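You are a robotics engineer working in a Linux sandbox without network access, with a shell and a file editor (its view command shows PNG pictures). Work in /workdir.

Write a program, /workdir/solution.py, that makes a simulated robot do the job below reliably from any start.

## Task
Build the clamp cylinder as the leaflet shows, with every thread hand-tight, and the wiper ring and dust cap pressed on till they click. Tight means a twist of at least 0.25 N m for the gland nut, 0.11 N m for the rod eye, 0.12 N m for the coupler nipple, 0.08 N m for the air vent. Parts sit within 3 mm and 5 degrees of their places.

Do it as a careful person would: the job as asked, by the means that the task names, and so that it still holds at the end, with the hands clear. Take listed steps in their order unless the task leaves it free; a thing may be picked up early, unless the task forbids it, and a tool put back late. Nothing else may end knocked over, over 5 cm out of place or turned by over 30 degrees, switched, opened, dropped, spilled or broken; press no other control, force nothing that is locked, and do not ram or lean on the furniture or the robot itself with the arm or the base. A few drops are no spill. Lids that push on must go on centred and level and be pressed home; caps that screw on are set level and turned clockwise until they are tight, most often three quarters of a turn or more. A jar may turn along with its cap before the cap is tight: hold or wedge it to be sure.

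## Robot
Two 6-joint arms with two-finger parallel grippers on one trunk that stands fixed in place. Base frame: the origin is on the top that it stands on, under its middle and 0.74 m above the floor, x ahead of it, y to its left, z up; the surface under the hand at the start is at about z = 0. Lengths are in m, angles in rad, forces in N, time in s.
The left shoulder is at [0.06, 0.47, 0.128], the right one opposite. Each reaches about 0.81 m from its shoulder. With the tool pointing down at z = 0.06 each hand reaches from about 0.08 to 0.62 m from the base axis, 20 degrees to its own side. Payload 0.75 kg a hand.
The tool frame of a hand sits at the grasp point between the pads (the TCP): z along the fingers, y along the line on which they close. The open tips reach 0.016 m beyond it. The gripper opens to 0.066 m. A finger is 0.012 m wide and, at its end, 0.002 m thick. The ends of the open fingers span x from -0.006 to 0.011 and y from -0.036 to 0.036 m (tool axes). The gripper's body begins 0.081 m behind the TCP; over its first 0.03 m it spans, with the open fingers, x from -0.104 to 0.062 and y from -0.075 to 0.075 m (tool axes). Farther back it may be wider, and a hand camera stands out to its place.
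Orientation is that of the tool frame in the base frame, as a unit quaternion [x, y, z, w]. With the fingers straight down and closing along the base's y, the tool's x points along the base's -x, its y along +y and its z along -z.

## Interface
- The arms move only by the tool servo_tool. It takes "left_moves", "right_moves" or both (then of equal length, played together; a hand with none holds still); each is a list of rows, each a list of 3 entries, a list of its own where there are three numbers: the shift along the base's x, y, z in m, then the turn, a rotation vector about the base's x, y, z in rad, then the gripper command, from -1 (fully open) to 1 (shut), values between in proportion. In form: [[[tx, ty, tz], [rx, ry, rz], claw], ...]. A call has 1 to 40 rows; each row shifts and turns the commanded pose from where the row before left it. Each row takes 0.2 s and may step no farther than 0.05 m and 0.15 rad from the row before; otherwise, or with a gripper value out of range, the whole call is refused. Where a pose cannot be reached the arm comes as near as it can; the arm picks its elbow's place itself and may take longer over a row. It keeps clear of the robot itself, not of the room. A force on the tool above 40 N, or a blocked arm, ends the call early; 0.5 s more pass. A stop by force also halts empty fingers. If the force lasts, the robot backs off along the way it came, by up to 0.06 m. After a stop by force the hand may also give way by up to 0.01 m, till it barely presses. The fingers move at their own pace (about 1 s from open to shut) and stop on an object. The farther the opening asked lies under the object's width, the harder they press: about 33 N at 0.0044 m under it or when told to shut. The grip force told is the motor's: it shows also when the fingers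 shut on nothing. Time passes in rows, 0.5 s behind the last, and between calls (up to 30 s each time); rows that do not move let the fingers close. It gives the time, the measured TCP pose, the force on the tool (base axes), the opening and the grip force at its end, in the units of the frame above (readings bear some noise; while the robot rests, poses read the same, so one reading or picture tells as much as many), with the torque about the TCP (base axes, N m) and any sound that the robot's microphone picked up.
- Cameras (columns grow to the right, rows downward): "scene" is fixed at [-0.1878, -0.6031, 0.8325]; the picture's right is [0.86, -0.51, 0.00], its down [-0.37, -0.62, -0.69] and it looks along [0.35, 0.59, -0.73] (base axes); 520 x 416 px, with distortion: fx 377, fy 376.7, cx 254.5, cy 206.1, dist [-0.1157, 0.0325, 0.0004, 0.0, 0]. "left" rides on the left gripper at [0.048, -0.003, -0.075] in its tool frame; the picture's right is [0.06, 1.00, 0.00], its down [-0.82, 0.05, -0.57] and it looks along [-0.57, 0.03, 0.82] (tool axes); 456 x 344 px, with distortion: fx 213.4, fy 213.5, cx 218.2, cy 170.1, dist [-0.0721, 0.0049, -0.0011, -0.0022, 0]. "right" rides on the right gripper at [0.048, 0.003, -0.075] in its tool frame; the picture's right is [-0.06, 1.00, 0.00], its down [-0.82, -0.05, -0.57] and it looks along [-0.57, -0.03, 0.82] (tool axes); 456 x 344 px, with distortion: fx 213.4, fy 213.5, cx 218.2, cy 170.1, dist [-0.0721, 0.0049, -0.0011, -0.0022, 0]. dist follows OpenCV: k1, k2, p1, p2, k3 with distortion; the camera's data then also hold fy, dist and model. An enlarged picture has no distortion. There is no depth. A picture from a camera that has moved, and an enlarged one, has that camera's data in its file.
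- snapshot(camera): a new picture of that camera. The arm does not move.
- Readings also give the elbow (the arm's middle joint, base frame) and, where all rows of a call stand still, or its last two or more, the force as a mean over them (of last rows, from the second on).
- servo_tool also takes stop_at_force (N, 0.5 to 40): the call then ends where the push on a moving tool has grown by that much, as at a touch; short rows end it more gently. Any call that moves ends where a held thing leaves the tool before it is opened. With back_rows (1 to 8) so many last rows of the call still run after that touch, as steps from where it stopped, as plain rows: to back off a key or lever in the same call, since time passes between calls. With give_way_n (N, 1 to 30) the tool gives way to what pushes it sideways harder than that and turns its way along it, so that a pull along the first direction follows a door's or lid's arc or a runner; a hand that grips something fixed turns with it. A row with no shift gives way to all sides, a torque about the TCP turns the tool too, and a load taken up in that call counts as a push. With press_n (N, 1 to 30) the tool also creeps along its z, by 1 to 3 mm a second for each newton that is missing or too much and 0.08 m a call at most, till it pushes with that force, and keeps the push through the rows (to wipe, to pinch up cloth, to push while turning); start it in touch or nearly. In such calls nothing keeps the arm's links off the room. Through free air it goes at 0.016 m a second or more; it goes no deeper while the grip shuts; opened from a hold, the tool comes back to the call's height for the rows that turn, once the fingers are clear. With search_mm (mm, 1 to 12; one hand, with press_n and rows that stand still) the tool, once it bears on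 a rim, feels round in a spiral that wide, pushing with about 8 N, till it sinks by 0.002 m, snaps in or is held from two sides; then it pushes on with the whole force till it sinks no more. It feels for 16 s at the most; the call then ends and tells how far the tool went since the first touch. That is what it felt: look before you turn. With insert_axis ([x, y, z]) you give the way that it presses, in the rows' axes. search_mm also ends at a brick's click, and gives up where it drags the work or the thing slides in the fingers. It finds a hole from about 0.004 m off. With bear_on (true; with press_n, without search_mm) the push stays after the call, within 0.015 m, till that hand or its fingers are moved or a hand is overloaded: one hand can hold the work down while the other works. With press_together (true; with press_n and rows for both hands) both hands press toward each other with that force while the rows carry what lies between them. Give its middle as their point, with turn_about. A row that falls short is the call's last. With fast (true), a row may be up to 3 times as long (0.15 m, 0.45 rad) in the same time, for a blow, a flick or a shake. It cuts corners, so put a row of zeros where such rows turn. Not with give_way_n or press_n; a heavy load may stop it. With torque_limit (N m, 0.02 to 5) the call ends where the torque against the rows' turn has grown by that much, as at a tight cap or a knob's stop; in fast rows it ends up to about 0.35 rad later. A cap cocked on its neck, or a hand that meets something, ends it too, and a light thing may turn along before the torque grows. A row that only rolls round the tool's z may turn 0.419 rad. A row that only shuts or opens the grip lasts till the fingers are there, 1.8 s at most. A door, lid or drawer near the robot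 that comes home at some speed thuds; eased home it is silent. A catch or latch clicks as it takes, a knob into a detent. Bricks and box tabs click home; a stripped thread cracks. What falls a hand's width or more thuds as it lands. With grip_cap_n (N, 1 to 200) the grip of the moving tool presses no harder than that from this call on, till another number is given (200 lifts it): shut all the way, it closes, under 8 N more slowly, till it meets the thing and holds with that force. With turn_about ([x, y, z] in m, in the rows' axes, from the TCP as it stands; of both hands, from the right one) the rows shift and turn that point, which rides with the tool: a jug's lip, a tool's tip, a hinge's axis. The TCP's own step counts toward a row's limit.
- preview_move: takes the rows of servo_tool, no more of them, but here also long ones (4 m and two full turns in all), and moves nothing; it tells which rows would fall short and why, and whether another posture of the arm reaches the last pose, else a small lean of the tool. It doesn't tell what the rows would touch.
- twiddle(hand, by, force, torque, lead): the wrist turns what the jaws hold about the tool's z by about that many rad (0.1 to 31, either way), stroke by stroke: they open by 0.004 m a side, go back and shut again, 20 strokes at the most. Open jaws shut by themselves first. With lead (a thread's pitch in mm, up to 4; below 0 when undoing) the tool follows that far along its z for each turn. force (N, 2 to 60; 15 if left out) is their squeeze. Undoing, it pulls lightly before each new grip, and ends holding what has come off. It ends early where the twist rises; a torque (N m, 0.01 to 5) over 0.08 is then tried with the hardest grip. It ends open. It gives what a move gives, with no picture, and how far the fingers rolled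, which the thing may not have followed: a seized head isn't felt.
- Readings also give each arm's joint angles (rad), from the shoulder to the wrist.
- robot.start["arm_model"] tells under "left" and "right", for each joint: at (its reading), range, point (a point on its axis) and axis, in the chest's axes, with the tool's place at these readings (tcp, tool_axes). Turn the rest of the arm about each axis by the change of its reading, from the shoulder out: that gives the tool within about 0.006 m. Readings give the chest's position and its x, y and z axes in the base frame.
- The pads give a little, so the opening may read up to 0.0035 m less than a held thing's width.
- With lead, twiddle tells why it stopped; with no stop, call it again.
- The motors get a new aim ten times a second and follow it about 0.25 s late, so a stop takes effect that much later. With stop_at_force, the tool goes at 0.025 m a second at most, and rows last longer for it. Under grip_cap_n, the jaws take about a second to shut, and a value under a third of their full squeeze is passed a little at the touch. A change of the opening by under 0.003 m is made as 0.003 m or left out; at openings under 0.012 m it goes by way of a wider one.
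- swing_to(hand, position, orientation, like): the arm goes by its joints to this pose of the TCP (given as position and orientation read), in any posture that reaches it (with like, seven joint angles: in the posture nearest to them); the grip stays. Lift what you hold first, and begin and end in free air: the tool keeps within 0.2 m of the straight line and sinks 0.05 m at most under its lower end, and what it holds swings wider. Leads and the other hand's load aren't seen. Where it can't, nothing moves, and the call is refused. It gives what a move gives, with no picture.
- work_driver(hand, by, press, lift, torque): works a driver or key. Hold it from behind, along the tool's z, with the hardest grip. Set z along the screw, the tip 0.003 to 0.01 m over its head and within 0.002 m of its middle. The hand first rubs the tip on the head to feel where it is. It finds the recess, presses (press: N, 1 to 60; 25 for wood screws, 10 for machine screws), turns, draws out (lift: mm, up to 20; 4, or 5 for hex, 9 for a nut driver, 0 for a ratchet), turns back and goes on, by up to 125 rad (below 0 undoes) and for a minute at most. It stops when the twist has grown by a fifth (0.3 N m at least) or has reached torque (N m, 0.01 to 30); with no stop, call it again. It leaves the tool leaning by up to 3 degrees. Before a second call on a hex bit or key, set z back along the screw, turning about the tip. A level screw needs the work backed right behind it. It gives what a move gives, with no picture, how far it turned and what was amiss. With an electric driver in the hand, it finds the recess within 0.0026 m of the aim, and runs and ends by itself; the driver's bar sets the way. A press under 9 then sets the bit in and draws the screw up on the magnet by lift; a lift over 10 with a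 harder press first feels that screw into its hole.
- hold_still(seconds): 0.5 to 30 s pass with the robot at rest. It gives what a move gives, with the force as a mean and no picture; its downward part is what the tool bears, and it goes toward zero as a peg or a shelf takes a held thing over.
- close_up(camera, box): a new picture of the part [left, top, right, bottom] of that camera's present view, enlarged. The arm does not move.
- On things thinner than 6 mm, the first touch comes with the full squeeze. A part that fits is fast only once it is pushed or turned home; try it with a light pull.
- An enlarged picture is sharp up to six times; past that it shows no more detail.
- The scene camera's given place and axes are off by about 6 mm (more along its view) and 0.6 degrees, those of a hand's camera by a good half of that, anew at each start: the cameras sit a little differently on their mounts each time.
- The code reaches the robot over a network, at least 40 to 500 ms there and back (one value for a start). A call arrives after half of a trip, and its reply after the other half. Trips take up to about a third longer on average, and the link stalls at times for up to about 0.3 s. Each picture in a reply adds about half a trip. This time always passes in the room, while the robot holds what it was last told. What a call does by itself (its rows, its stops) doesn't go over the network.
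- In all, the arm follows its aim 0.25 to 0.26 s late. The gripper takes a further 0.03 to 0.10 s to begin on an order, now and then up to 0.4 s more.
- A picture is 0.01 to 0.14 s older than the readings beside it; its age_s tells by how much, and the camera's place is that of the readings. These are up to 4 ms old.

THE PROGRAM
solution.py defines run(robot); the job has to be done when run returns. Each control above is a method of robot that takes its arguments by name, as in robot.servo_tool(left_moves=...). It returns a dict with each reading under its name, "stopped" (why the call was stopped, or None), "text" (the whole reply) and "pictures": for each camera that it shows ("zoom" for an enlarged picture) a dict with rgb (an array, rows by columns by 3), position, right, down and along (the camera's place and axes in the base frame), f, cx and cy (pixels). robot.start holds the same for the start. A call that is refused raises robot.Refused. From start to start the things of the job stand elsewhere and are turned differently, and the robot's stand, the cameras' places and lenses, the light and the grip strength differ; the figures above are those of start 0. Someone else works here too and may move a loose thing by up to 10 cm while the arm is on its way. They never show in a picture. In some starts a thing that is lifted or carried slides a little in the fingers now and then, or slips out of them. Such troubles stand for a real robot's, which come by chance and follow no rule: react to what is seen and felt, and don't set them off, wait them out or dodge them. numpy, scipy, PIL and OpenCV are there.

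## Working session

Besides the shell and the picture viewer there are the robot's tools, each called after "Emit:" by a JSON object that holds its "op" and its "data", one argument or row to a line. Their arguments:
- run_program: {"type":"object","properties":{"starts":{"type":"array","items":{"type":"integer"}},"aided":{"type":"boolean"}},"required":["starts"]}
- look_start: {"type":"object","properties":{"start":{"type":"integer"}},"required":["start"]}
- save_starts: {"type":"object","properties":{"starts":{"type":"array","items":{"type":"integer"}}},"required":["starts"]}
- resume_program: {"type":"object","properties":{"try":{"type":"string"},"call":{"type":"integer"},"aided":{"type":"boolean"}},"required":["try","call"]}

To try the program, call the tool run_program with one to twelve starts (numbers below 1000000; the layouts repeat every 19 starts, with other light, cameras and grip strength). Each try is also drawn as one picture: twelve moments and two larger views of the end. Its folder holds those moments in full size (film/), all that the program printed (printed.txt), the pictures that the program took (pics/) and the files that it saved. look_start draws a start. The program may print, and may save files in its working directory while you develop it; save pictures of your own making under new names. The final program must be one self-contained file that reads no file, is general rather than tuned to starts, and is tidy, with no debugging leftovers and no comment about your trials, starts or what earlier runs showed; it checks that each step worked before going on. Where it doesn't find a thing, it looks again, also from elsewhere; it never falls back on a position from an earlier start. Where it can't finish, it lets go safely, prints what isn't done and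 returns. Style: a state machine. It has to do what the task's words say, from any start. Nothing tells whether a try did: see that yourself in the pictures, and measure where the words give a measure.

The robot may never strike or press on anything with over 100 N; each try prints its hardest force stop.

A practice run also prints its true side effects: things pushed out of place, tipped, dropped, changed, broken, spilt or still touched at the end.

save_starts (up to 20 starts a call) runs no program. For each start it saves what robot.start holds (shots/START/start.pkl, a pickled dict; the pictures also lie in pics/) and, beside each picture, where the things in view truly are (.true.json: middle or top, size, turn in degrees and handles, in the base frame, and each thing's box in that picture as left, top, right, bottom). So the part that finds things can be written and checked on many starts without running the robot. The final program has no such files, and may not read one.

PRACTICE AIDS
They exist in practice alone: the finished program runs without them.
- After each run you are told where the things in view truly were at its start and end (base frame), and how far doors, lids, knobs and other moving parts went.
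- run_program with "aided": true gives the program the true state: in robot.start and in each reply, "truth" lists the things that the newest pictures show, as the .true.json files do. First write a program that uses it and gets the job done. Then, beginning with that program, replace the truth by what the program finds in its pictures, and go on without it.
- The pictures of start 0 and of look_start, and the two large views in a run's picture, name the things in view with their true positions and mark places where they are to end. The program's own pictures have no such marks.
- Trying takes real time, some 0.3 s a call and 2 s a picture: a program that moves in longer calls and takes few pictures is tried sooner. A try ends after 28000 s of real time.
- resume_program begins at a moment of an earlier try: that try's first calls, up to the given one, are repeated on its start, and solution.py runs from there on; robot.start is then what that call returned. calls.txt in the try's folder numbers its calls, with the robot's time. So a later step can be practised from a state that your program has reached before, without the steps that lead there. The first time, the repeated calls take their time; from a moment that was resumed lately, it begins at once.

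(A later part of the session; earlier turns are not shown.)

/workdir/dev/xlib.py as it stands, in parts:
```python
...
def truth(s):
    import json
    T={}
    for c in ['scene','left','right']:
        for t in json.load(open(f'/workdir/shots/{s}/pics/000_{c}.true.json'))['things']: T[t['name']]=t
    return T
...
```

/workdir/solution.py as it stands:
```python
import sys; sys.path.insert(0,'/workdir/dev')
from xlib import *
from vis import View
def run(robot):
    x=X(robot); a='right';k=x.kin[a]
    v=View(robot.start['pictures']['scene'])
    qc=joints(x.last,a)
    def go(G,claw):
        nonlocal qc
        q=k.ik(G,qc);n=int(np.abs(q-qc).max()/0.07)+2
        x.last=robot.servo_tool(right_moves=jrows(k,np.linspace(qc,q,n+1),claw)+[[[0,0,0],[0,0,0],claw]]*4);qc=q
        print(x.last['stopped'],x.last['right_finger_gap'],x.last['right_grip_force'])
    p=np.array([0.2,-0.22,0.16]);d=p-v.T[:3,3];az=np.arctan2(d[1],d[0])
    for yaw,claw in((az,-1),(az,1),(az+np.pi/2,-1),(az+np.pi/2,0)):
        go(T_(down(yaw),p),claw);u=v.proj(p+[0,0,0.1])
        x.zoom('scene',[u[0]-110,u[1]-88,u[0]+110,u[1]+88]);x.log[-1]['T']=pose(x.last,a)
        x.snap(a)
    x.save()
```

```bash
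mkdir -p /workdir/src && cd /workdir && cat > src/10_maths.py <<'EOF'
"""Builds the clamp cylinder with two arms, guided by their hand cameras.

The parts are found by colour and measured by fitting their edges.  The same
measurements calibrate the arms.  A state machine then mounts part after part
in the leaflet's order and checks each step before it goes on.
"""
import itertools

import cv2
import numpy as np
from scipy.spatial import ConvexHull
from scipy.spatial.transform import Rotation

MM = 1e-3
PI = np.pi
X, Y, Z = np.eye(3)
norm = np.linalg.norm


# ---------------------------------------------------------------- poses

def rot(vector):
    """The rotation matrix of a rotation vector."""
    return cv2.Rodrigues(np.array(vector, float))[0]


def rotvec(matrix):
    """The rotation vector of a rotation matrix."""
    m = matrix
    v = np.array([m[2, 1] - m[1, 2], m[0, 2] - m[2, 0], m[1, 0] - m[0, 1]]) / 2
    sin, cos = norm(v), (m[0, 0] + m[1, 1] + m[2, 2] - 1) / 2
    if cos < -0.99:
        return Rotation.from_matrix(m[:3, :3]).as_rotvec()
    return v * np.arctan2(sin, cos) / sin if sin > 1e-12 else v


def frame(position=(0, 0, 0), rotation=np.eye(3)):
    pose = np.eye(4)
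    pose[:3, :3], pose[:3, 3] = rotation, position
    return pose


def spin(angle):
    return frame(rotation=rot(Z * angle))


def inverse(pose):
    return frame(-pose[:3, :3].T @ pose[:3, 3], pose[:3, :3].T)


def carry(pose, points):
    """Points of a frame, given in the frame that its pose refers to."""
    return np.asarray(points) @ pose[:3, :3].T + pose[:3, 3]


def nudged(pose, step):
    """The pose shifted by step[:3] and turned about its origin by step[3:]."""
    return frame(pose[:3, 3] + step[:3], rot(step[3:]) @ pose[:3, :3])


def raised(pose, height):
    return frame(Z * height) @ pose


def difference(pose, other):
    """The step that nudges other into pose."""
    return np.r_[pose[:3, 3] - other[:3, 3], rotvec(pose[:3, :3] @ other[:3, :3].T)]


def unit(vector):
    return vector / (norm(vector, axis=-1, keepdims=True) + 1e-12)


def wrap(angle):
    return (angle + PI) % (2 * PI) - PI


def heading(vector):
    return np.arctan2(vector[1], vector[0])


def angle_between(a, b):
    return np.arctan2(norm(np.cross(a, b)), a @ b)


def pointing(yaw, tilt=0.0):
    """Fingers down, the camera looking along yaw; tilt swings them that way."""
    return rot(Z * yaw) @ rot(-Y * tilt) @ np.diag([-1.0, 1.0, -1.0])


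def grid(*axes):
    return np.stack(np.meshgrid(*axes, indexing="ij"), -1).reshape(-1, len(axes))
EOF
cat > src/20_solids.py <<'EOF'
# ---------------------------------------------------------------- solids

def along_line(a, b, spacing):
    """Evenly spread points on a line, and its direction at each."""
    count = int(round(norm(b - a) / spacing))
    share = (np.arange(count)[:, None] + 0.5) / max(count, 1)
    return a + share * (b - a), np.tile(unit(b - a), (count, 1))


class Lathe:
    """A turned solid, or a bore if cut; the profile lists (radius, height) in mm."""

    def __init__(self, profile, at=(0, 0, 0), turn=(0, 0, 0), cut=False):
        self.profile = np.array(profile, float) * MM
        self.pose = frame(np.array(at) * MM, rot(turn))
        self.local = inverse(self.pose)
        self.cut = cut
        low, high = self.profile[0, 1], self.profile[-1, 1]
        self.centre = carry(self.pose, Z * (low + high) / 2)
        self.radius = np.hypot(self.profile[:, 0].max(), (high - low) / 2)

    def gap(self, points):
        """Roughly the distance to the surface, negative inside."""
        x, y, z = np.moveaxis(carry(self.local, points), -1, 0)
        radii, heights = self.profile.T
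        beyond = np.maximum(heights[0] - z, z - heights[-1])
        return np.maximum(np.hypot(x, y) - np.interp(z, heights, radii), beyond)

    def edges(self, eye, spacing):
        """Points and directions of its rims, and of its outline from the eye."""
        found = []
        for radius, height in self.profile:
            count = max(12, int(2 * PI * radius / spacing))
            a = np.arange(count) * 2 * PI / count
            ring = np.c_[np.cos(a), np.sin(a), 0 * a]
            found.append((radius * ring + Z * height, np.cross(Z, ring)))
        eye = carry(self.local, eye)
        for (r0, z0), (r1, z1) in zip(self.profile, self.profile[1:]):
            if self.cut or z1 - z0 < spacing:
                continue
            level = r0 + (r1 - r0) / (z1 - z0) * (eye[2] - z0)
            half = np.arccos(np.clip(level / (norm(eye[:2]) + 1e-9), -1, 1))
            for a in heading(eye) + np.array([-half, half]):
                out = np.array([np.cos(a), np.sin(a), 0])
                found.append(along_line(r0 * out + Z * z0, r1 * out + Z * z1, spacing))
        points, directions = map(np.vstack, zip(*found))
        return carry(self.pose, points), directions @ self.pose[:3, :3].T

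    def skin(self, spacing):
        """Points all over its surface."""
        radii, heights = self.profile.T
        levels = np.r_[heights, np.arange(heights[0], heights[-1], spacing)]
        radii = np.r_[radii, np.interp(levels[len(radii):], heights, radii)]
        count = max(8, int(2 * PI * radii.max() / spacing))
        angles = np.arange(count) * 2 * PI / count
        rings = [np.c_[r * np.cos(angles), r * np.sin(angles), np.full(count, z)]
                 for r, z in zip(radii, levels)]
        return carry(self.pose, np.vstack(rings))


class Block:
    """The convex solid around some corners, given in mm."""

    cut = False

    def __init__(self, corners):
        self.corners = np.array(corners, float) * MM
        hull = ConvexHull(self.corners)
        self.planes = np.unique(hull.equations.round(6), axis=0)
        self.lines = [
            self.corners[np.intersect1d(hull.simplices[i], hull.simplices[j])]
            for i, around in enumerate(hull.neighbors) for j in around
            if i < j and hull.equations[i, :3] @ hull.equations[j, :3] < 0.98]
        self.centre = self.corners.mean(0)
        self.radius = norm(self.corners - self.centre, axis=1).max()

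    def gap(self, points):
        return (points @ self.planes[:, :3].T + self.planes[:, 3]).max(-1)

    def edges(self, eye, spacing):
        return tuple(map(np.vstack, zip(*(along_line(a, b, spacing) for a, b in self.lines))))

    def skin(self, spacing):
        return np.vstack([self.corners, self.edges(None, spacing)[0]])


def box(xs, ys, zs):
    return Block(grid(xs, ys, zs))


def prism(sides, across, zs):
    """A regular prism with a pair of flats facing along y."""
    angles = PI / 2 + (np.arange(sides) + 0.5) * 2 * PI / sides
    radius = across / 2 / np.cos(PI / sides)
    return Block([(radius * np.cos(a), radius * np.sin(a), z) for a in angles for z in zs])


def bore(radius, low, high, at=(0, 0, 0), turn=(0, 0, 0)):
    return Lathe([(radius, low), (radius, high)], at, turn, cut=True)


def within(shape, points):
    """Which points lie inside a shape, which is a list of solids."""
    inside = np.zeros(points.shape[:-1], bool)
    for solid in sorted(shape, key=lambda solid: solid.cut):
        near = ((points - solid.centre) ** 2).sum(-1) < (solid.radius + MM) ** 2
        if near.any():
            gap = solid.gap(points[near])
            if solid.cut:
                inside[near] &= gap > 0.1 * MM
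            else:
                inside[near] |= gap < -0.1 * MM
    return inside


SIGHT_STEPS = np.cumsum(np.linspace(0.4, 5, 90)) * MM


def hidden(points, eye, bodies):
    """Which points the bodies, pairs of shape and pose, hide from the eye."""
    rays, lengths = unit(eye - points), norm(eye - points, axis=1)
    blocked = np.zeros(len(points), bool)
    for shape, pose in bodies:
        centres = carry(pose, [solid.centre for solid in shape])[:, None] - points
        radii = np.array([solid.radius for solid in shape])[:, None]
        ahead = np.clip((centres * rays).sum(-1), 0, lengths)
        near = norm(centres - ahead[..., None] * rays, axis=-1) < radii
        which = np.flatnonzero(near.any(0) & ~blocked)
        if len(which):
            first = np.where(near, np.maximum(ahead - radii, 0), np.inf).min(0)[which]
            steps = np.minimum(first[:, None] + SIGHT_STEPS, lengths[which, None])
            probes = points[which, None] + rays[which, None] * steps[..., None]
            blocked[which] = within(shape, carry(inverse(pose), probes)).any(1)
    return blocked


def clearance(points, bodies, enough=0.03):
    """The least gap between the points and the bodies, up to enough."""
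    least = enough
    for shape, pose in bodies:
        local = carry(inverse(pose), points)
        low, high = local.min(0), local.max(0)
        for solid in shape:
            off = norm(solid.centre - np.clip(solid.centre, low, high))
            if not solid.cut and off < solid.radius + least:
                least = min(least, solid.gap(local).min())
    return least
EOF
python3 - <<'EOF'
import sys; sys.path.insert(0,'/workdir/dev')
from xlib import *
for s in range(19):
    T=truth(s)
    print(s,' '.join(f"{k.split()[-1][:4]}({t['centre'][0]:.2f},{t['centre'][1]:.2f})" for k,t in T.items()))
EOF
```

```text
0 body(0.15,0.09) rod(0.28,0.22) tube(0.13,0.17) spri(0.21,0.48) bush(0.25,0.35) nipp(0.32,-0.32) vent(0.00,-0.34) cap(0.29,-0.42) nut(0.31,-0.06) ring(0.20,-0.04) eye(0.04,-0.13) leaf(0.49,0.14) hold(0.10,-0.23)
1 body(0.42,-0.16) rod(0.20,0.27) tube(0.18,-0.03) spri(0.02,0.15) bush(0.28,0.40) seal(0.08,0.14) nipp(0.25,0.07) vent(0.14,-0.13) cap(0.18,-0.31) nut(0.24,-0.11) ring(0.20,-0.44) eye(0.02,-0.19) leaf(0.47,0.23) hold(0.10,-0.23)
2 body(0.12,-0.05) rod(0.06,0.30) tube(0.29,0.33) spri(0.21,0.27) bush(0.32,0.15) seal(0.22,0.01) nipp(0.32,-0.02) vent(0.21,-0.28) cap(0.10,-0.34) nut(0.39,-0.25) ring(0.26,-0.09) eye(0.02,-0.24) leaf(0.51,0.20) hold(0.10,-0.23)
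3 body(0.12,0.10) rod(0.25,0.11) tube(0.25,0.20) spri(0.20,0.32) bush(0.29,0.46) seal(0.10,0.33) nipp(0.11,-0.31) vent(0.25,0.04) cap(0.23,-0.22) nut(0.15,-0.07) ring(0.26,-0.12) eye(-0.00,-0.30) leaf(0.47,0.27) hold(0.10,-0.23)
4 body(0.05,0.18) rod(0.31,0.10) tube(0.23,0.18) spri(0.24,0.31) bush(0.15,0.28) seal(0.18,-0.03) nipp(0.19,-0.44) vent(0.23,-0.07) cap(0.32,-0.26) nut(0.27,-0.00) ring(0.39,-0.32) eye(0.13,-0.34) leaf(0.48,0.21) hold(0.10,-0.23)
5 body(0.01,0.16) rod(0.14,-0.07) tube(0.25,0.30) spri(0.11,0.13) bush(0.26,0.19) seal(0.19,0.07) nipp(0.27,-0.36) vent(0.21,-0.36) cap(0.21,-0.08) nut(0.30,-0.15) ring(0.01,-0.23) eye(0.22,-0.23) leaf(0.48,0.09) hold(0.10,-0.23)
6 body(0.27,-0.08) rod(0.04,0.33) tube(0.09,0.16) spri(0.15,0.18) bush(0.23,0.21) seal(0.15,0.07) nipp(0.14,-0.26) vent(0.13,0.01) cap(0.07,-0.16) nut(0.19,-0.34) ring(0.01,-0.28) eye(0.26,-0.24) leaf(0.48,0.11) hold(0.10,-0.26)
7 body(0.19,-0.06) rod(0.27,0.36) tube(0.16,0.34) spri(0.10,0.26) bush(0.27,0.16) seal(0.13,0.09) nipp(0.25,-0.19) vent(0.21,-0.21) cap(0.09,-0.05) nut(0.29,-0.08) ring(0.13,-0.33) eye(0.00,-0.15) leaf(0.50,0.17) hold(0.10,-0.23)
8 body(0.07,0.21) rod(0.18,0.17) tube(0.36,0.08) spri(0.29,0.33) bush(0.20,0.29) seal(0.25,0.13) nipp(0.29,-0.18) vent(0.24,-0.22) cap(0.16,0.05) nut(0.17,-0.05) ring(0.36,-0.18) eye(0.04,-0.14) leaf(0.46,0.33)
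9 body(0.25,0.00) rod(0.25,0.19) tube(0.31,0.17) spri(0.22,0.44) bush(0.16,0.14) seal(0.36,0.13) nipp(0.04,-0.08) vent(0.16,-0.31) cap(0.27,-0.28) nut(0.32,-0.15) ring(0.26,-0.37) eye(0.34,-0.28) leaf(0.50,0.30) hold(0.10,-0.17)
10 body(0.22,0.01) rod(0.22,0.15) tube(0.09,0.16) spri(0.17,0.37) bush(0.30,-0.05) seal(0.12,-0.05) nipp(0.10,-0.10) vent(0.27,-0.39) cap(0.32,-0.18) nut(0.13,-0.34) ring(0.23,-0.20) eye(0.23,-0.12) leaf(0.45,0.11) hold(0.10,-0.23)
11 body(0.09,-0.12) rod(0.20,0.15) tube(-0.03,0.26) spri(0.28,0.21) bush(-0.01,0.15) seal(0.11,0.24) nipp(0.25,-0.12) vent(0.01,-0.34) cap(0.08,-0.35) nut(0.14,-0.22) ring(0.10,0.06) eye(0.32,-0.17) leaf(0.45,0.12) hold(-0.01,-0.28)
12 body(0.13,-0.01) rod(0.28,-0.13) tube(0.32,0.03) spri(0.14,0.22) bush(0.06,0.26) seal(0.25,0.09) nipp(0.04,-0.09) vent(0.14,-0.19) cap(-0.05,-0.32) nut(0.23,0.01) ring(0.28,-0.23) eye(-0.04,-0.24) leaf(0.46,0.14) hold(0.05,-0.28)
13 body(0.21,-0.01) rod(0.28,0.10) tube(0.20,0.46) bush(0.00,0.10) seal(0.20,0.19) nipp(0.08,0.16) vent(0.25,-0.27) cap(0.30,-0.26) nut(0.16,-0.14) ring(0.19,-0.23) eye(0.13,-0.23) leaf(0.44,0.26) hold(0.05,-0.17)
14 body(0.27,0.08) rod(0.30,-0.07) tube(0.18,0.28) spri(0.32,0.21) bush(0.12,0.19) seal(0.16,0.35) nipp(0.01,-0.28) vent(0.09,-0.08) cap(0.13,-0.07) nut(0.25,-0.21) ring(0.14,0.00) eye(0.22,-0.31) leaf(0.51,0.23) hold(0.10,-0.23)
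15 body(0.26,-0.04) rod(0.12,0.02) tube(0.14,0.36) spri(0.09,0.28) bush(0.25,0.28) seal(0.01,0.19) nipp(0.28,-0.28) vent(0.11,-0.05) nut(0.35,-0.27) ring(0.17,-0.29) eye(0.35,-0.41) leaf(0.49,0.23) hold(0.10,-0.23)
16 body(0.20,0.23) rod(0.07,0.28) tube(0.06,0.07) spri(0.26,0.40) bush(0.34,0.23) seal(0.09,0.18) nipp(0.17,-0.37) vent(0.28,-0.07) cap(0.38,-0.14) nut(0.17,0.07) ring(0.00,-0.19) eye(0.34,0.04) leaf(0.50,0.22)
17 body(0.31,-0.07) rod(0.12,0.03) tube(0.27,0.10) spri(-0.00,0.28) bush(0.24,0.36) seal(0.32,0.34) nipp(0.19,0.06) vent(0.22,-0.06) nut(0.18,-0.29) ring(0.43,-0.27) eye(0.13,-0.10) leaf(0.49,0.19) hold(0.10,-0.23)
18 body(0.24,-0.07) rod(0.09,0.03) tube(0.29,0.18) spri(0.30,0.08) bush(0.22,0.20) seal(0.18,0.10) nipp(0.23,0.11) vent(0.26,-0.39) cap(0.34,-0.19) nut(0.14,-0.35) ring(0.09,-0.07) eye(0.22,-0.21) leaf(0.48,0.09) hold(0.10,-0.23)
```

```bash
cd /workdir && cat > src/30_shapes.py <<'EOF'
# ---------------------------------------------------------------- the things, in mm

VENT_PORT, NIPPLE_PORT = (-60, 0, 88), (74, 0, 54)
VENT_HOLE, NIPPLE_HOLE = (28, 0, 20), (-28, 0, 20)

SHAPES = {
    "cylinder body": [
        box((-61.8, 94.9), (-37.8, 37.8), (1.2, 11)),
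        box((57, 91), (-17, 17), (12, 54)),
        box((-72, -20), (-12, 12), (67.1, 88)),
        Lathe([(25.9, 22), (25.9, 96.5), (23.4, 96.5), (23.4, 111.9)]),
        bore(20.8, 30, 111.9), bore(5.9, -12, 0, VENT_PORT), bore(7.5, -12, 0, NIPPLE_PORT),
        *(bore(5.4, 1, 12, (x, y, 0)) for x in (-50, 82) for y in (-27, 27))],
    "fitting holder": [
        box((-55, 55), (-26, 26), (0, 20)),
        bore(5.6, -15, 0, VENT_HOLE), bore(7.2, -15, 0, NIPPLE_HOLE)],
    "air vent": [
        Lathe([(3.5, 0), (4.8, 1.5), (4.8, 9)]), prism(6, 17, (9.3, 18.7)),
        Lathe([(7, 19), (5.5, 30)])],
    "coupler nipple": [
        Lathe([(5, 0), (6.5, 1.5), (6.5, 10)]), prism(6, 22, (10.3, 20.7)),
        Lathe([(7.6, 21), (7.6, 37), (5, 40)])],
    "dust cap": [Lathe([(11.5, 0), (11.5, 21), (10, 22.6)]), bore(8, 0, 19)],
    "piston rod": [
        Lathe([(19.5, 0.5), (19.5, 14)]),
        Lathe([(9, 14), (9, 141), (6, 144), (6, 156.5), (4, 159)])],
    "stop tube": [Lathe([(13, 0.5), (13, 29.5)]), bore(9.5, 0.5, 29.5)],
    "return spring": [Lathe([(17.7, 1), (17.7, 52)]), bore(14.3, 1, 52)],
    "guide bush": [Lathe([(19.6, 0.5), (19.6, 14), (23, 14), (23, 21.6)]), bore(9.55, 0.5, 21.6)],
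    "rod seal": [Lathe([(15, 0), (15, 8)]), bore(9.5, 0, 8)],
    "gland nut": [
        Lathe([(29, 0), (29, 28.4), (27, 32.9), (12.2, 32.9), (12.2, 39)]),
        bore(9.6, 29, 39), bore(24, 0, 29)],
    "wiper ring": [Lathe([(17.4, 0.3), (17.4, 11.8)]), bore(13, 0.3, 7), bore(9.4, 7, 11.8)],
    "rod eye": [
        Lathe([(12, 0), (12, 16), (7, 21)]), bore(6.5, 0, 15),
        Lathe([(17, -7), (17, 7)], (0, 0, 35), X * PI / 2),
        bore(6.25, -7, 7, (0, 0, 35), X * PI / 2)],
    "leaflet": [Block([(x, y, z) for x in (-210, 210)
                       for y, z in ((-96, 0), (96, 0), (96, 265))])],
}

TRUNK = [
    Lathe([(65, 0), (65, 85)], (5, 0, 0)),
    Lathe([(26, 0), (26, 700)], (20, 0, 30), -Y * 0.31)]
ARM_FOOT = [Lathe([(105, 0), (105, 25), (70, 25), (70, 170)]), box((-220, 0), (-105, 105), (0, 80))]

FINGERS = [[Block([(x, side * y, z) for xs, ys, z in (
    ((-5, 10), (0, 2.5), 16), ((-26, 29), (2, 27), -42),
    ((-26, 29), (3, 28), -60), ((-20, 20), (4, 28), -81)) for x in xs for y in ys])]
    for side in (-1, 1)]
PALM = [
    box((-35, 35), (-75, 75), (-115, -81)),
    box((-118, -30), (-28, 28), (-150, -83)),
    box((30, 62), (-10, 10), (-115, -68)),
    box((-32, 32), (-32, 32), (-225, -115))]


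def skin(shape, spacing):
    return np.vstack([solid.skin(spacing) for solid in shape if not solid.cut])


FINGER_SKINS = [skin(finger, 5 * MM) for finger in FINGERS]
PALM_SKIN = skin(PALM, 12 * MM)
LINK = [Lathe([(38, 0), (38, 305)])]


def fingers(gap):
    """Both fingers as bodies in the tool frame."""
    return [(finger, frame(Y * side * gap / 2)) for finger, side in zip(FINGERS, (-1, 1))]


def hand_skin(gap):
    return np.vstack([PALM_SKIN, FINGER_SKINS[0] - Y * gap / 2, FINGER_SKINS[1] + Y * gap / 2])
EOF
cat > src/40_arm.py <<'EOF'
# ---------------------------------------------------------------- the arms

OPEN = 66 * MM


class Arm:
    """One arm: its kinematics, its calibration and its moves.

    Joint vectors are in the motors' terms, mirrored for the left arm so that
    both arms are alike.  Poses are the true ones as far as calibrated.
    """

    JOINTS = [0, 1, 3, 4, 5, 6]
    AXES = np.array([Z, Y, Y, Z, Y, Z])
    DEAD_BAND = np.array([4, 8, 9, 4, 3, 3]) * 1e-3

    def __init__(self, link, side):
        self.link, self.side = link, side
        start = link.robot.start
        model = start["arm_model"][side]
        points = np.array(model["point"])[self.JOINTS] + start["chest position"]
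        axes = np.array(model["axis"])[self.JOINTS]
        angles = np.array(model["at"])[self.JOINTS]
        self.signs = np.where(self.AXES[:, 2] > 0, np.sign(axes[0, 2]), 1)
        self.limits = np.sort(np.array(model["range"])[self.JOINTS].T * self.signs, axis=0)
        self.shoulder = points[1]
        turns = self.turns(angles * self.signs)
        tool = frame(np.add(model["tcp"], start["chest position"]),
                     Rotation.from_matrix(np.transpose(model["tool_axes"])).as_matrix())
        self.upper = turns[1].T @ (points[2] - points[1]) * [1, 0, 1]
        self.fore = norm(points[4] - points[2])
        self.flange = frame(Z * norm(tool[:3, 3] - points[4]), turns[5].T @ tool[:3, :3])
        self.offsets = np.zeros(6)
        self.given_mount = inverse(tool) @ camera_pose(start["pictures"][side])
        self.mount = self.given_mount
        self.slack = np.zeros(6)
        self.claw = -1.0

    # kinematics

    def turns(self, q):
        return list(itertools.accumulate(map(rot, self.AXES * q[:, None]), np.matmul))

    def chain(self, q):
        """The tool's pose, and a point and the axis of each joint."""
        turns = self.turns(q)
        elbow = self.shoulder + turns[1] @ self.upper
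        wrist = elbow + turns[2][:, 2] * self.fore
        points = np.array([self.shoulder] * 2 + [elbow] + [wrist] * 3)
        axes = np.einsum("ijk,ik->ij", turns, self.AXES)
        return frame(wrist, turns[5]) @ self.flange, points, axes

    def tool_at(self, q):
        return self.chain(q + self.offsets)[0]

    def solve(self, pose, spare=0.06):
        """The joints for a pose, elbow up and wrist bent down, or None."""
        wrist = pose @ inverse(self.flange)
        arm = wrist[:3, 3] - self.shoulder
        upper, span = norm(self.upper), norm(arm)
        bend = (span ** 2 - upper ** 2 - self.fore ** 2) / (2 * upper * self.fore)
        if abs(bend) > 0.985:
            return None
        bend, crook = np.arccos(bend), np.arctan2(self.upper[0], self.upper[2])
        lean = np.arccos(arm[2] / span) - np.arcsin(self.fore * np.sin(bend) / span)
        q = np.array([heading(arm), lean - crook, bend + crook, 0, 0, 0])
        rest = rot(Y * -(q[1] + q[2])) @ rot(Z * -q[0]) @ wrist[:3, :3]
        q[3:] = heading(rest[:2, 2]), np.arccos(rest[2, 2]), np.arctan2(rest[2, 1], -rest[2, 0])
        q = wrap(q - self.offsets)
        inside = (q > self.limits[0] + spare) & (q < self.limits[1] - spare)
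        return q if inside.all() and q[4] > 0.25 else None

    # readings

    def read(self, name):
        return self.link.last[f"{self.side}_{name}"]

    @property
    def q(self):
        """The joint readings, refined by the finer position reading."""
        q = np.array(self.read("joint angles"))[self.JOINTS] * self.signs
        tool, points, axes = self.chain(q)
        jacobian = np.cross(axes, tool[:3, 3] - points).T
        miss = self.read("position") - tool[:3, 3]
        return q + jacobian.T @ np.linalg.solve(jacobian @ jacobian.T + 0.03 * np.eye(3), miss)

    @property
    def tool(self):
        return self.tool_at(self.q)

    @property
    def gap(self):
        return self.read("finger_gap")

    def bodies(self, q):
        """The hand and both links as bodies."""
        tool, points, _ = self.chain(q + self.offsets)
        found = [(PALM, tool)] + [(shape, tool @ pose) for shape, pose in fingers(self.gap)]
        for a, b in (points[1:3], points[2:4]):
            turn = unit(np.cross(Z, b - a)) * angle_between(Z, b - a)
            found.append((LINK, frame(a, rot(turn))))
        return found

    # moves

    def send(self, rows, **options):
        """Plays rows of shift and turn; tells why the arm stopped, if it did."""
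        for first in range(0, len(rows), 40):
            moves = [[list(row[:3]), list(row[3:]), self.claw] for row in rows[first:first + 40]]
            reply = self.link.call("servo_tool", **{f"{self.side}_moves": moves}, **options)
            if reply["stopped"]:
                self.slack = np.zeros(6)
                return reply["stopped"]
        return None

    def follow(self, path, **options):
        """Goes through joint vectors, leading each joint by its friction's dead band."""
        poses = [self.chain(path[0] + self.slack * self.DEAD_BAND)[0]]
        for before, q in zip(path, path[1:]):
            self.slack = np.where(abs(q - before) > 3e-4, np.sign(q - before), self.slack)
            poses.append(self.chain(q + self.slack * self.DEAD_BAND)[0])
        return self.send([difference(b, a) for a, b in zip(poses, poses[1:])], **options)

    def paced(self, corners, pace):
        """A joint path through the corners, in rows that ease in and out."""
        fine = np.vstack([np.linspace(a, b, 12, endpoint=False)
                          for a, b in zip(corners, corners[1:])] + [corners[-1]])
        poses = [self.chain(q)[0] for q in fine]
        steps = np.array([difference(b, a) for a, b in zip(poses, poses[1:])])
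        rows = np.max([norm(steps[:, :3], axis=1) / pace, norm(steps[:, 3:], axis=1) / 0.12,
                       abs(np.diff(fine, axis=0)).max(1) / 0.15], axis=0)
        done = np.r_[0, np.cumsum(rows + 1e-9)]
        count = int(done[-1]) + 1 + 2 * (done[-1] > 1)
        speed = np.minimum(1, np.minimum(np.arange(count) + 1, count - np.arange(count)) / 2)
        marks = np.r_[0, np.cumsum(speed)] / speed.sum() * done[-1]
        return np.array([np.interp(marks, done, column) for column in fine.T]).T

    def set_gap(self, gap, **options):
        self.claw = float(np.clip(1 - 2 * gap / OPEN, -1, 1))
        return self.send([np.zeros(6)], **options)


class Link:
    """The robot, with its latest readings."""

    def __init__(self, robot):
        self.robot, self.last = robot, dict(robot.start)

    def call(self, control, **arguments):
        reply = getattr(self.robot, control)(**arguments)
        self.last.update(reply)
        return reply


def camera_pose(picture):
    axes = np.transpose([picture["right"], picture["down"], picture["along"]])
    return frame(picture["position"], Rotation.from_matrix(axes).as_matrix())
EOF
cat > build.py <<'EOF'
import glob,sys
s='\n\n'.join(open(f).read() for f in sorted(glob.glob('/workdir/src/*.py')))
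open('/workdir/dev/sol.py','w').write(s)
if 'final' in sys.argv: open('/workdir/solution.py','w').write(s)
EOF
python3 build.py && cat > dev/fake.py <<'EOF'
import pickle,types,numpy as np,json
np.set_printoptions(precision=4,suppress=True,linewidth=200)
def start(s): return pickle.load(open(f'/workdir/shots/{s}/start.pkl','rb'))
def fake(s): return types.SimpleNamespace(start=start(s))
def truth(s):
    T={}
    for c in ['scene','left','right']:
        for t in json.load(open(f'/workdir/shots/{s%19}/pics/000_{c}.true.json'))['things']: T[t['name']]=t
    return T
EOF
cd dev && python3 -c "
from sol import *;from fake import *
import time
for s in (0,3):
  L=Link(fake(s))
  for side in ('left','right'):
    a=Arm(L,side); print(a.upper,a.fore,a.flange[:3,3],a.signs,a.limits); print(a.q,a.tool[:3,3],a.read('position'),a.solve(a.tool)-a.q); print(a.mount[:3])
t=time.time()
for i in range(1000): a.solve(a.tool)
print(time.time()-t); print(len(hand_skin(.05)))
p=L.last['pictures']['left'];print({k:v for k,v in p.items() if k!='rgb'})
"
```

```text
[0.0595 0.     0.3   ] 0.2999850329599796 [0.     0.     0.1997] [-1.  1.  1. -1.  1. -1.] [[-3.0543 -1.8151  0.0349 -3.0543 -1.8326 -3.0543]
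 [ 3.0543  1.2217  3.1067  3.0543  2.1991  3.0543]]
[-0.655  -0.0824  1.5629 -0.0036  1.6805 -0.653 ] [0.3209 0.2687 0.2592] [0.3209, 0.2686, 0.2593] [-0. -0.  0. -0. -0. -0.]
[[ 0.0582 -0.817  -0.5738  0.0489]
 [ 0.9983  0.0472  0.034  -0.0026]
 [-0.0007 -0.5748  0.8183 -0.0744]]
[0.0595 0.     0.3001] 0.3000133330370502 [0.     0.     0.1997] [1. 1. 1. 1. 1. 1.] [[-3.0543 -1.8151  0.0349 -3.0543 -1.8326 -3.0543]
 [ 3.0543  1.2217  3.1067  3.0543  2.1991  3.0543]]
[0.9488 0.5132 0.8238 0.0019 1.8307 0.939 ] [ 0.3428 -0.0749  0.2301] [0.3428, -0.0749, 0.2301] [ 0. -0.  0. -0. -0.  0.]
[[-0.0616 -0.8168 -0.5736  0.0468]
 [ 0.9981 -0.051  -0.0346  0.0029]
 [-0.001  -0.5747  0.8184 -0.0748]]
[ 0.0595 -0.      0.3001] 0.30001734949832487 [0.     0.     0.1997] [-1.  1.  1. -1.  1. -1.] [[-3.0543 -1.8151  0.0349 -3.0543 -1.8326 -3.0543]
 [ 3.0543  1.2217  3.1067  3.0543  2.1991  3.0543]]
[-0.663  -0.0646  1.6317  0.      1.5965 -0.66  ] [0.3246 0.2634 0.2327] [0.3247, 0.2634, 0.2327] [ 0.  0.  0. -0. -0. -0.]
[[ 0.0605 -0.8165 -0.5741  0.049 ]
 [ 0.9982  0.0495  0.0346 -0.0025]
 [ 0.0002 -0.5752  0.818  -0.0742]]
[ 0.0595 -0.      0.3001] 0.29992055614779056 [0.     0.     0.1997] [1. 1. 1. 1. 1. 1.] [[-3.0543 -1.8151  0.0349 -3.0543 -1.8326 -3.0543]
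 [ 3.0543  1.2217  3.1067  3.0543  2.1991  3.0543]]
[0.9638 0.6086 0.6581 0.0023 1.8994 0.953 ] [ 0.3459 -0.0577  0.2304] [0.3458, -0.0577, 0.2304] [-0. -0.  0. -0. -0. -0.]
[[-0.0591 -0.8165 -0.5743  0.0475]
 [ 0.9983 -0.0482 -0.0342  0.0027]
 [ 0.0002 -0.5753  0.8179 -0.0746]]
0.17990636825561523
626
{'position': array([0.2769, 0.2601, 0.3076]), 'right': array([-0.0573,  0.9983,  0.0144]), 'down': array([0.8261, 0.0393, 0.5621]), 'along': array([ 0.5605,  0.0441, -0.827 ]), 'f': 213.4, 'cx': 218.2, 'cy': 170.1, 'fy': 213.5, 'dist': array([-0.0721,  0.0049, -0.0011, -0.0022,  0.    ]), 'model': 'radial', 'age_s': 0.032}
```

```bash
cd /workdir && cat runs/007_start0/pics/003_right.json; echo; cat runs/007_start0/pics/004_zoom.json; echo; cat runs/007_start0/pics/007_right.json; echo; cat runs/007_start0/pics/008_zoom.json; python3 - <<'EOF'
import pickle
L=pickle.load(open('/workdir/runs/007_start0/log.pkl','rb'))
for e in L[:5]: print(e['kind'], None if e['pic'] is None else {k:(v if k!='rgb' else v.shape) for k,v in e['pic'].items()})
EOF
```

```text
{"position": [0.3193, -0.1072, 0.2387], "right": [-0.9993, -0.0336, 0.0185], "down": [-0.0178, 0.8326, 0.5536], "along": [-0.034, 0.5528, -0.8325], "f": 213.4, "cx": 218.2, "cy": 170.1, "fy": 213.5, "dist": [-0.0721, 0.0049, -0.0011, -0.0022, 0], "model": "radial", "age_s": 0.047}
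{"position": [0.3193, -0.1072, 0.2386], "right": [-0.9993, -0.0337, 0.0184], "down": [-0.0179, 0.8325, 0.5538], "along": [-0.034, 0.553, -0.8325], "f": 669.1, "cx": 229.0, "cy": 453.7, "age_s": 0.051}
{"position": [0.4221, -0.0694, 0.2298], "right": [-0.096, -0.9949, 0.0322], "down": [-0.7073, 0.0909, 0.7011], "along": [-0.7004, 0.0444, -0.7123], "f": 213.4, "cx": 218.2, "cy": 170.1, "fy": 213.5, "dist": [-0.0721, 0.0049, -0.0011, -0.0022, 0], "model": "radial", "age_s": 0.038}
{"position": [0.422, -0.0694, 0.2298], "right": [-0.0959, -0.9949, 0.0322], "down": [-0.7073, 0.0908, 0.7011], "along": [-0.7005, 0.0444, -0.7123], "f": 734.1, "cx": 236.7, "cy": 404.3, "age_s": 0.052}Traceback (most recent call last):
  File "<stdin>", line 2, in <module>
FileNotFoundError: [Errno 2] No such file or directory: '/workdir/runs/007_start0/log.pkl'
```

```bash
cd /workdir && cat > src/50_view.py <<'EOF'
# ---------------------------------------------------------------- pictures

class View:
    """One picture of a hand camera, free of distortion."""

    def __init__(self, picture, arm):
        rgb = np.asarray(picture["rgb"])
        self.f, self.middle = picture["f"], np.array([picture["cx"], picture["cy"]])
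        self.size = np.array(rgb.shape[1::-1])
        if "dist" in picture:
            lens = np.array([[self.f, 0, self.middle[0]], [0, picture["fy"], self.middle[1]], Z])
            ideal = np.array([[self.f, 0, self.middle[0]], [0, self.f, self.middle[1]], Z])
            rgb = cv2.undistort(rgb, lens, np.array(picture["dist"], float), None, ideal)
        self.rgb = rgb
        self.tones = cv2.GaussianBlur(np.sqrt(rgb.astype(np.float32) / 255), (0, 0), 0.8)
        self.arm, self.q, self.gap = arm, arm.q, arm.gap

    @property
    def tool(self):
        return self.arm.tool_at(self.q)

    @property
    def pose(self):
        return self.tool @ self.arm.mount

    def fingers(self):
        tool = self.tool
        return [(shape, tool @ pose) for shape, pose in fingers(self.gap)]

    def project(self, points):
        seen = carry(inverse(self.pose), points)
        return seen[..., :2] / np.maximum(seen[..., 2:], 2 * MM) * self.f + self.middle

    def rays(self, pixels):
        slopes = (np.asarray(pixels, float) - self.middle) / self.f
        return np.concatenate([slopes, np.ones_like(slopes[..., :1])], -1) @ self.pose[:3, :3].T

    def on_level(self, pixels, height):
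        """Where the rays through some pixels meet a level plane."""
        rays, eye = self.rays(pixels), self.pose[:3, 3]
        return eye + rays * (height - eye[2]) / np.minimum(rays[..., 2:], -1e-3)

    def pixel_size(self, point):
        return carry(inverse(self.pose), point)[2] / self.f

    def contains(self, pixels, margin=4):
        return ((pixels > margin) & (pixels < self.size - 1 - margin)).all(-1)

    def cover(self, bodies):
        """The mask of the pixels that the bodies cover."""
        mask = np.zeros(self.size[::-1], np.uint8)
        to_camera = inverse(self.pose)
        for shape, pose in bodies:
            for solid in shape:
                points = carry(pose, solid.skin(5 * MM))
                points = points[carry(to_camera, points)[:, 2] > 5 * MM]
                if len(points) > 2 and not solid.cut:
                    corners = self.project(points).clip(-2e4, 2e4).round().astype(np.int32)
                    cv2.fillConvexPoly(mask, cv2.convexHull(corners), 1)
        return mask

    def outline(self, shape, pose, others=()):
        """The visible edge points of a body, with their pixels and normals."""
        eye = self.pose[:3, 3]
        spacing = max(1.2 * MM, 6 * self.pixel_size(pose[:3, 3]))
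        edges = [solid.edges(carry(inverse(pose), eye), spacing) for solid in shape]
        points, directions = map(np.vstack, zip(*edges))
        points, directions = carry(pose, points), directions @ pose[:3, :3].T
        pixels = self.project(points)
        tangents = self.project(points + directions * 0.1 * MM) - pixels
        shown = self.contains(pixels)
        shown[shown] = ~hidden(points[shown], eye, [(shape, pose), *self.fingers(), *others])
        return points[shown], pixels[shown], unit(tangents[shown] @ [[0, 1], [-1, 0]])
EOF
python3 build.py; cd dev; cat > t1.py <<'EOF'
from sol import *;from fake import *
L=pickle.load(open('../runs/009_start1/log.pkl','rb'))
lk=Link(fake(1));a=Arm(lk,'right');ims=[]
for e in L:
    if e['kind']=='snap':
        lk.last.update(e['r']);
        print(a.gap)
        for g in ([a.gap]):
            v=View(e['pic'],a);m=v.cover(v.fingers());im=cv2.resize((np.sqrt(v.rgb/255)*255).astype(np.uint8)[:,:,::-1],None,fx=2,fy=2)
            c,_=cv2.findContours(cv2.resize(m,None,fx=2,fy=2),cv2.RETR_LIST,cv2.CHAIN_APPROX_NONE);cv2.drawContours(im,c,-1,(0,255,0),1);ims.append(im)
cv2.imwrite('/tmp/a.png',np.vstack([np.hstack(ims[:2]),np.hstack(ims[2:4])]))
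EOF
python3 t1.py
```

```text
0.0659
0.0
0.0659
0.0331
```

View /tmp/a.png

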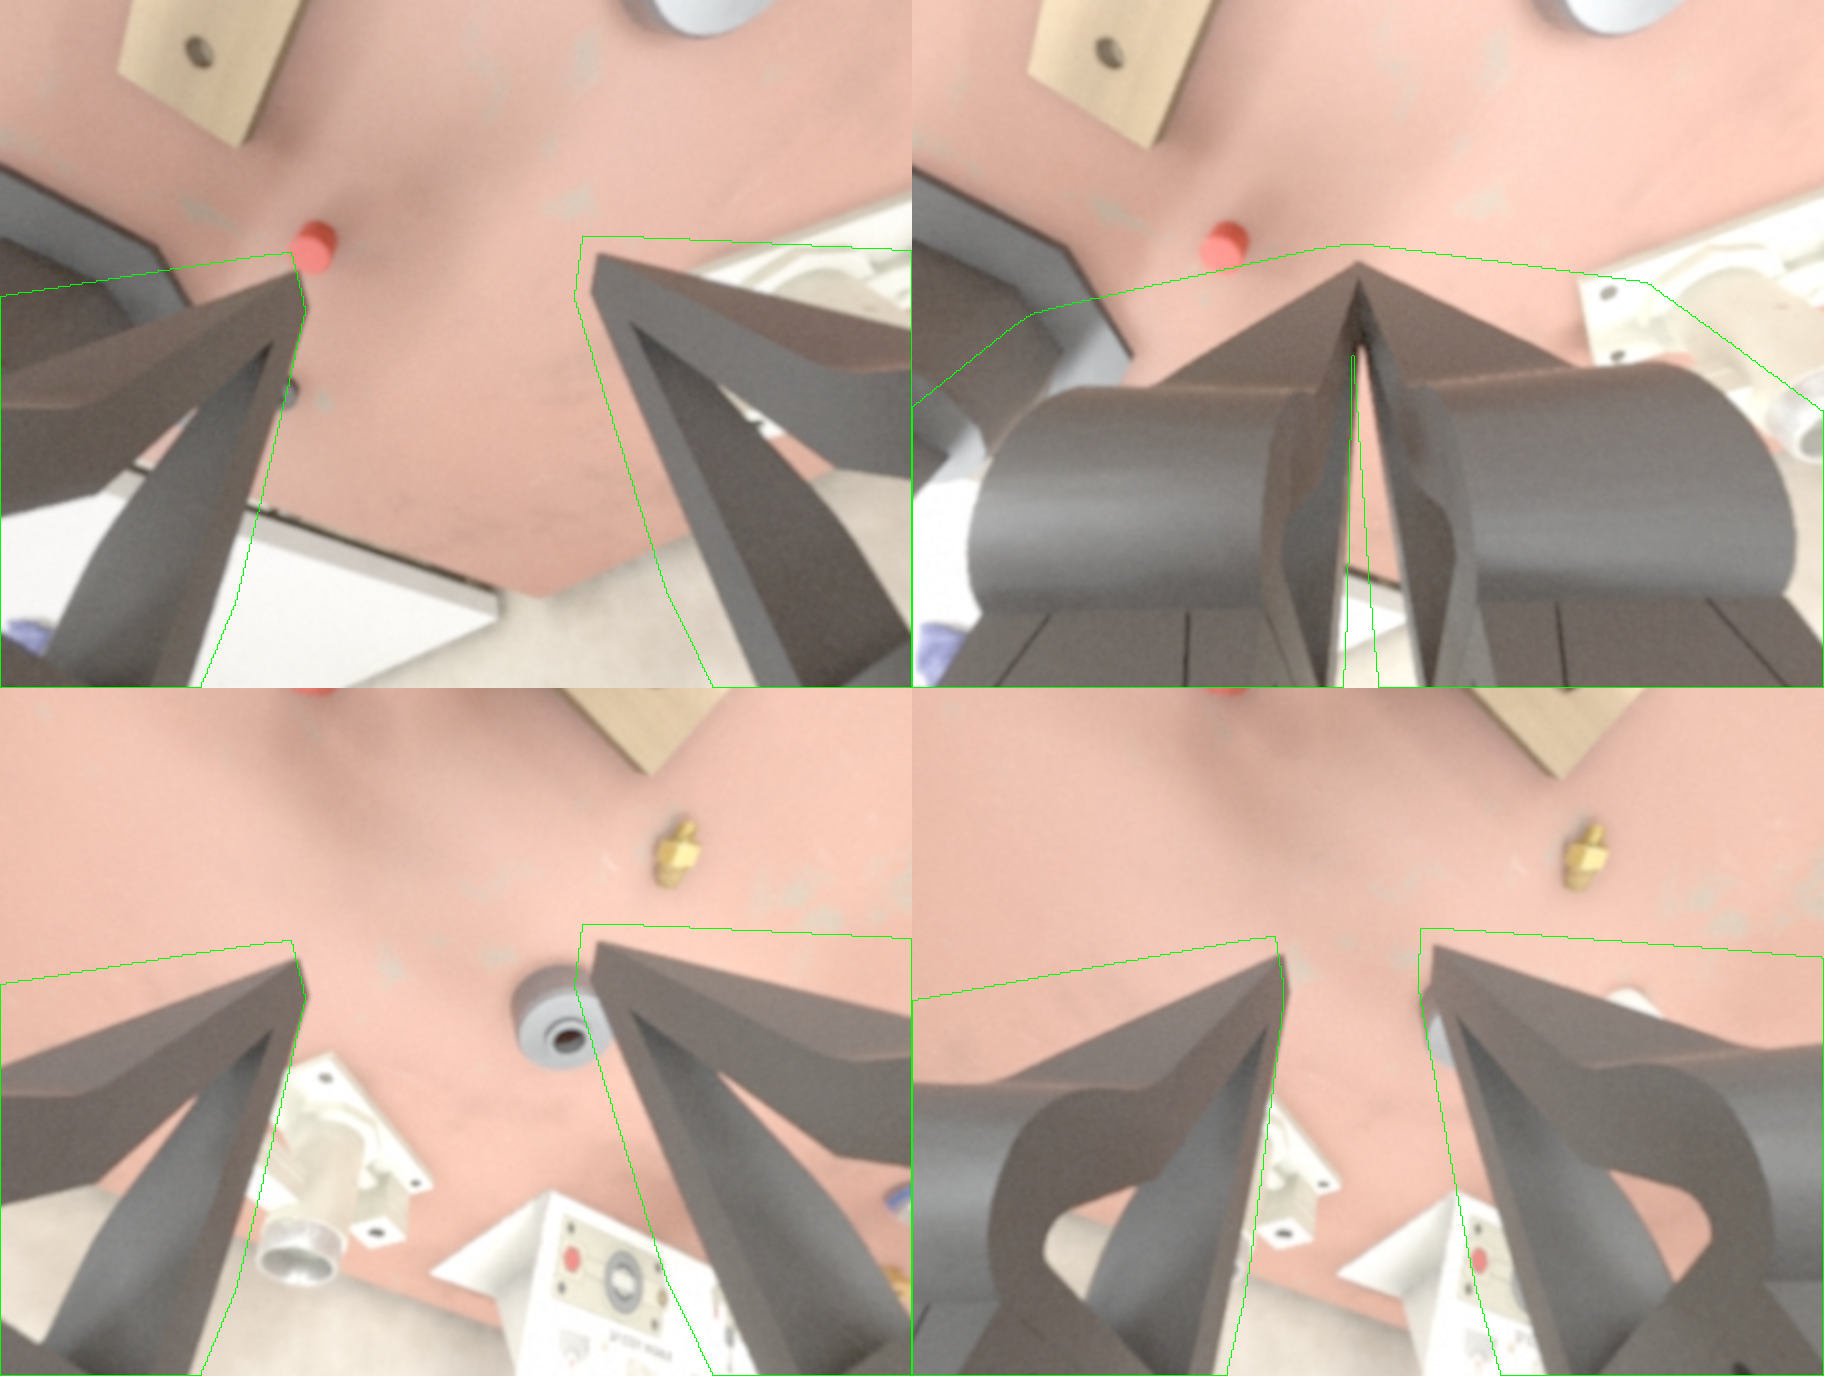

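```bash
cd /workdir && python3 - <<'EOF'
import re
p='src/30_shapes.py';s=open(p).read()
s=s.replace("""((-5, 10), (0, 2.5), 16), ((-26, 29), (2, 27), -42),
    ((-26, 29), (3, 28), -60), ((-20, 20), (4, 28), -81))""","""((-5, 9), (0, 2.5), 16), ((-19, 22), (3, 24), -44),
    ((-21, 25), (4, 24), -62), ((-16, 20), (5, 26), -81))""")
open(p,'w').write(s)
EOF
cat >> src/50_view.py <<'EOF'

    def find_edges(self, pixels, normals, reach):
        """The offset of the best edge along each normal, and its weight."""
        half = int(np.ceil(2 * reach)) + 3
        offsets = np.arange(-half, half + 1) * 0.5
        profiles = 0
        for aside in (-1.5, 0, 1.5):
            probes = ((pixels + aside * normals @ [[0, 1], [-1, 0]])[:, None]
                      + normals[:, None] * offsets[:, None]).astype(np.float32)
            profiles = profiles + cv2.remap(self.tones, probes, None, cv2.INTER_LINEAR,
                                            borderMode=cv2.BORDER_REPLICATE) / 3
        slope = norm(profiles[:, 2:] - profiles[:, :-2], axis=2)
        before, here, after = slope[:, :-2], slope[:, 1:-1], slope[:, 2:]
        offsets = offsets[2:-2]
        merit = ((here >= after) & (here > before)) * np.minimum(here, 0.06) \
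            * np.exp(-0.5 * (offsets / (0.6 * reach)) ** 2)
        best = np.arange(len(pixels)), merit.argmax(1)
        bow = np.minimum(before[best] - 2 * here[best] + after[best], -1e-9)
        weights = np.clip((here[best] - 0.008) / 0.03, 0, 1) * (merit[best] > 0)
        shifts = np.clip(0.25 * (before[best] - after[best]) / bow, -0.5, 0.5)
        return offsets[best[1]] + shifts, weights

    def agreement(self, pixels, normals, shifts, blur):
        """For each shift, how well the picture's edges run along an outline (up to 1)."""
        if blur not in self.slopes:
            tones = cv2.GaussianBlur(self.tones, (0, 0), blur) if blur else self.tones
            dx, dy = (cv2.Sobel(tones, cv2.CV_32F, *d) * np.hypot(1, blur) / 8 for d in ((1, 0), (0, 1)))
            self.slopes[blur] = np.dstack([(dx * dx).sum(2), (dx * dy).sum(2), (dy * dy).sum(2)])
        probes = (shifts[:, None] + pixels).astype(np.float32)
        xx, xy, yy = np.moveaxis(cv2.remap(self.slopes[blur], probes, None, cv2.INTER_LINEAR), -1, 0)
        u, v = normals.T
        across = np.maximum(xx * u * u + 2 * xy * u * v + yy * v * v, 0)
        energy = xx + yy + 1e-9
        return ((2 * (across / energy) ** 2 - 0.75) / 1.25 * energy / (energy + 0.012 ** 2)).mean(1)


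class Fit:
    """A body's pose, drawn onto the edges in a view.

    The spread tells how far the pose may be from the first guess: shifts along
    and turns about the given axes.
    """

    def __init__(self, view, shape, guess, spread, others=(), axes=np.eye(3), reach=2 * MM):
        self.view, self.pose, self.score, self.count = view, guess, 0.0, 0
        scale = view.pixel_size(guess[:3, 3])
        prior = np.kron(np.eye(2), axes.T) / np.array(spread)[:, None]
        fine = max(1.5, 0.4 * MM / scale)
        for reach in np.geomspace(max(reach / scale, 2 * fine), fine, 5):
            points, pixels, normals = view.outline(shape, self.pose, others)
            if len(points) < 12:
                self.score = 0.0
                return
            offsets, weights = view.find_edges(pixels, normals, reach)
            jacobian = self.jacobian(points, normals)
            step, drift = np.zeros(6), prior @ difference(self.pose, guess)
            for _ in range(4):
                misses = jacobian @ step - offsets
                trust = weights / (1 + (4 * misses / reach) ** 2) / (0.8 * reach) ** 2
                self.hessian = jacobian.T @ (jacobian * trust[:, None])
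                self.gradient = jacobian.T @ (trust * misses)
                change = np.linalg.solve(self.hessian + prior.T @ prior,
                                         -self.gradient - prior.T @ (drift + prior @ step))
                step += change
            self.gradient += self.hessian @ change
            self.pose = nudged(self.pose, step)
        _, pixels, normals = view.outline(shape, self.pose, others)
        self.count = len(pixels)
        if self.count:
            self.score = view.agreement(pixels, normals, np.zeros((1, 2)), 0)[0]

    def jacobian(self, points, normals):
        """How a nudge of the pose moves the edge points along their normals."""
        camera = self.view.pose
        seen = carry(inverse(camera), points)
        pulls = np.c_[normals, -(normals * seen[:, :2]).sum(1) / seen[:, 2]]
        pulls = pulls * self.view.f / seen[:, 2:] @ camera[:3, :3].T
        return np.c_[pulls, np.cross(points - self.pose[:3, 3], pulls)]
EOF
sed -i 's/        self.arm, self.q, self.gap = arm, arm.q, arm.gap/&\n        self.slopes = {}/' src/50_view.py
python3 build.py; cd dev; cat > plan_survey.py <<'EOF'
from sol import *;from fake import *
lk=Link(fake(0));A=[Arm(lk,s) for s in('left','right')]
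cells=grid(np.arange(-0.06,0.52,0.03),np.arange(-0.54,0.55,0.03),[0.])
cells=cells[(norm(cells[:,:2],axis=1)>0.07)&(norm(abs(cells[:,:2])-[0.06,0.47],axis=1)>0.12)&~((cells[:,0]<0.06)&(abs(cells[:,1])>0.36))]
fixed=[(TRUNK,np.eye(4))]+[(ARM_FOOT,frame(a.shoulder*[1,1,0])) for a in A]
for a in A[1:]:
    v=View(lk.last['pictures'][a.side],a)
    free=cv2.dilate(v.cover(v.fingers()),np.ones((31,31),np.uint8))==0
    C=[]
    for w in np.radians(np.arange(-15,106,15))*np.sign(-a.shoulder[1]):
      for r in (0.2,0.28,0.36,0.44):
        for yaw in np.radians(np.arange(-150,151,30)):
          for tilt in (-0.35,0,0.3):
            T=frame(a.shoulder*[1,1,0]+[r*np.cos(w),r*np.sin(w),0.31],pointing(w+yaw,tilt));q=a.solve(T,0.15)
            if q is None or clearance(carry(T,hand_skin(OPEN)),fixed,0.06)<0.05: continue
            v.q=q;px=v.project(cells);eye=v.pose[:3,3];ok=v.contains(px,25)&(unit(eye-cells)[:,2]>0.75)
            ok[ok]=free[px[ok,1].astype(int),px[ok,0].astype(int)]
            C.append((q,ok,(np.degrees(w),r,np.degrees(yaw),tilt)))
    need=np.where(cells[:,1]<0.1,2.,0.3);print(len(C),len(cells),(np.array([c[1] for c in C]).sum(0)[need>1]==0).sum())
    q=a.q
    for i in range(12):
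        c=max(C,key=lambda c:(need[c[1]]**2).sum()/(1+0.1*abs(c[0]-q).max()));q=c[0];need=np.maximum(need-c[1],0);print(np.round(c[2],2),c[1].sum(),(need==2).sum(),(need==1).sum())
EOF
time python3 plan_survey.py
```

```text
892 614 0
[  60.      0.36 -120.     -0.35] 202 165 202
[  45.      0.28 -120.     -0.35] 181 89 173
[  75.      0.44 -150.     -0.35] 169 44 159
[  45.      0.44 -120.     -0.35] 173 19 118
[ 90.     0.44 -90.    -0.35] 171 9 81
[   0.      0.44 -150.     -0.35] 92 2 44
[  90.      0.28 -120.     -0.35] 157 1 23
[45.    0.44 30.    0.  ] 115 0 12
[15.    0.28 60.   -0.35] 150 0 5
[75.    0.44 90.    0.  ] 120 0 1
[60.    0.44 90.   -0.35] 181 0 0
[75.    0.44 90.   -0.35] 162 0 0
real	0m0.822s
user	0m0.928s
sys	0m0.056s
```

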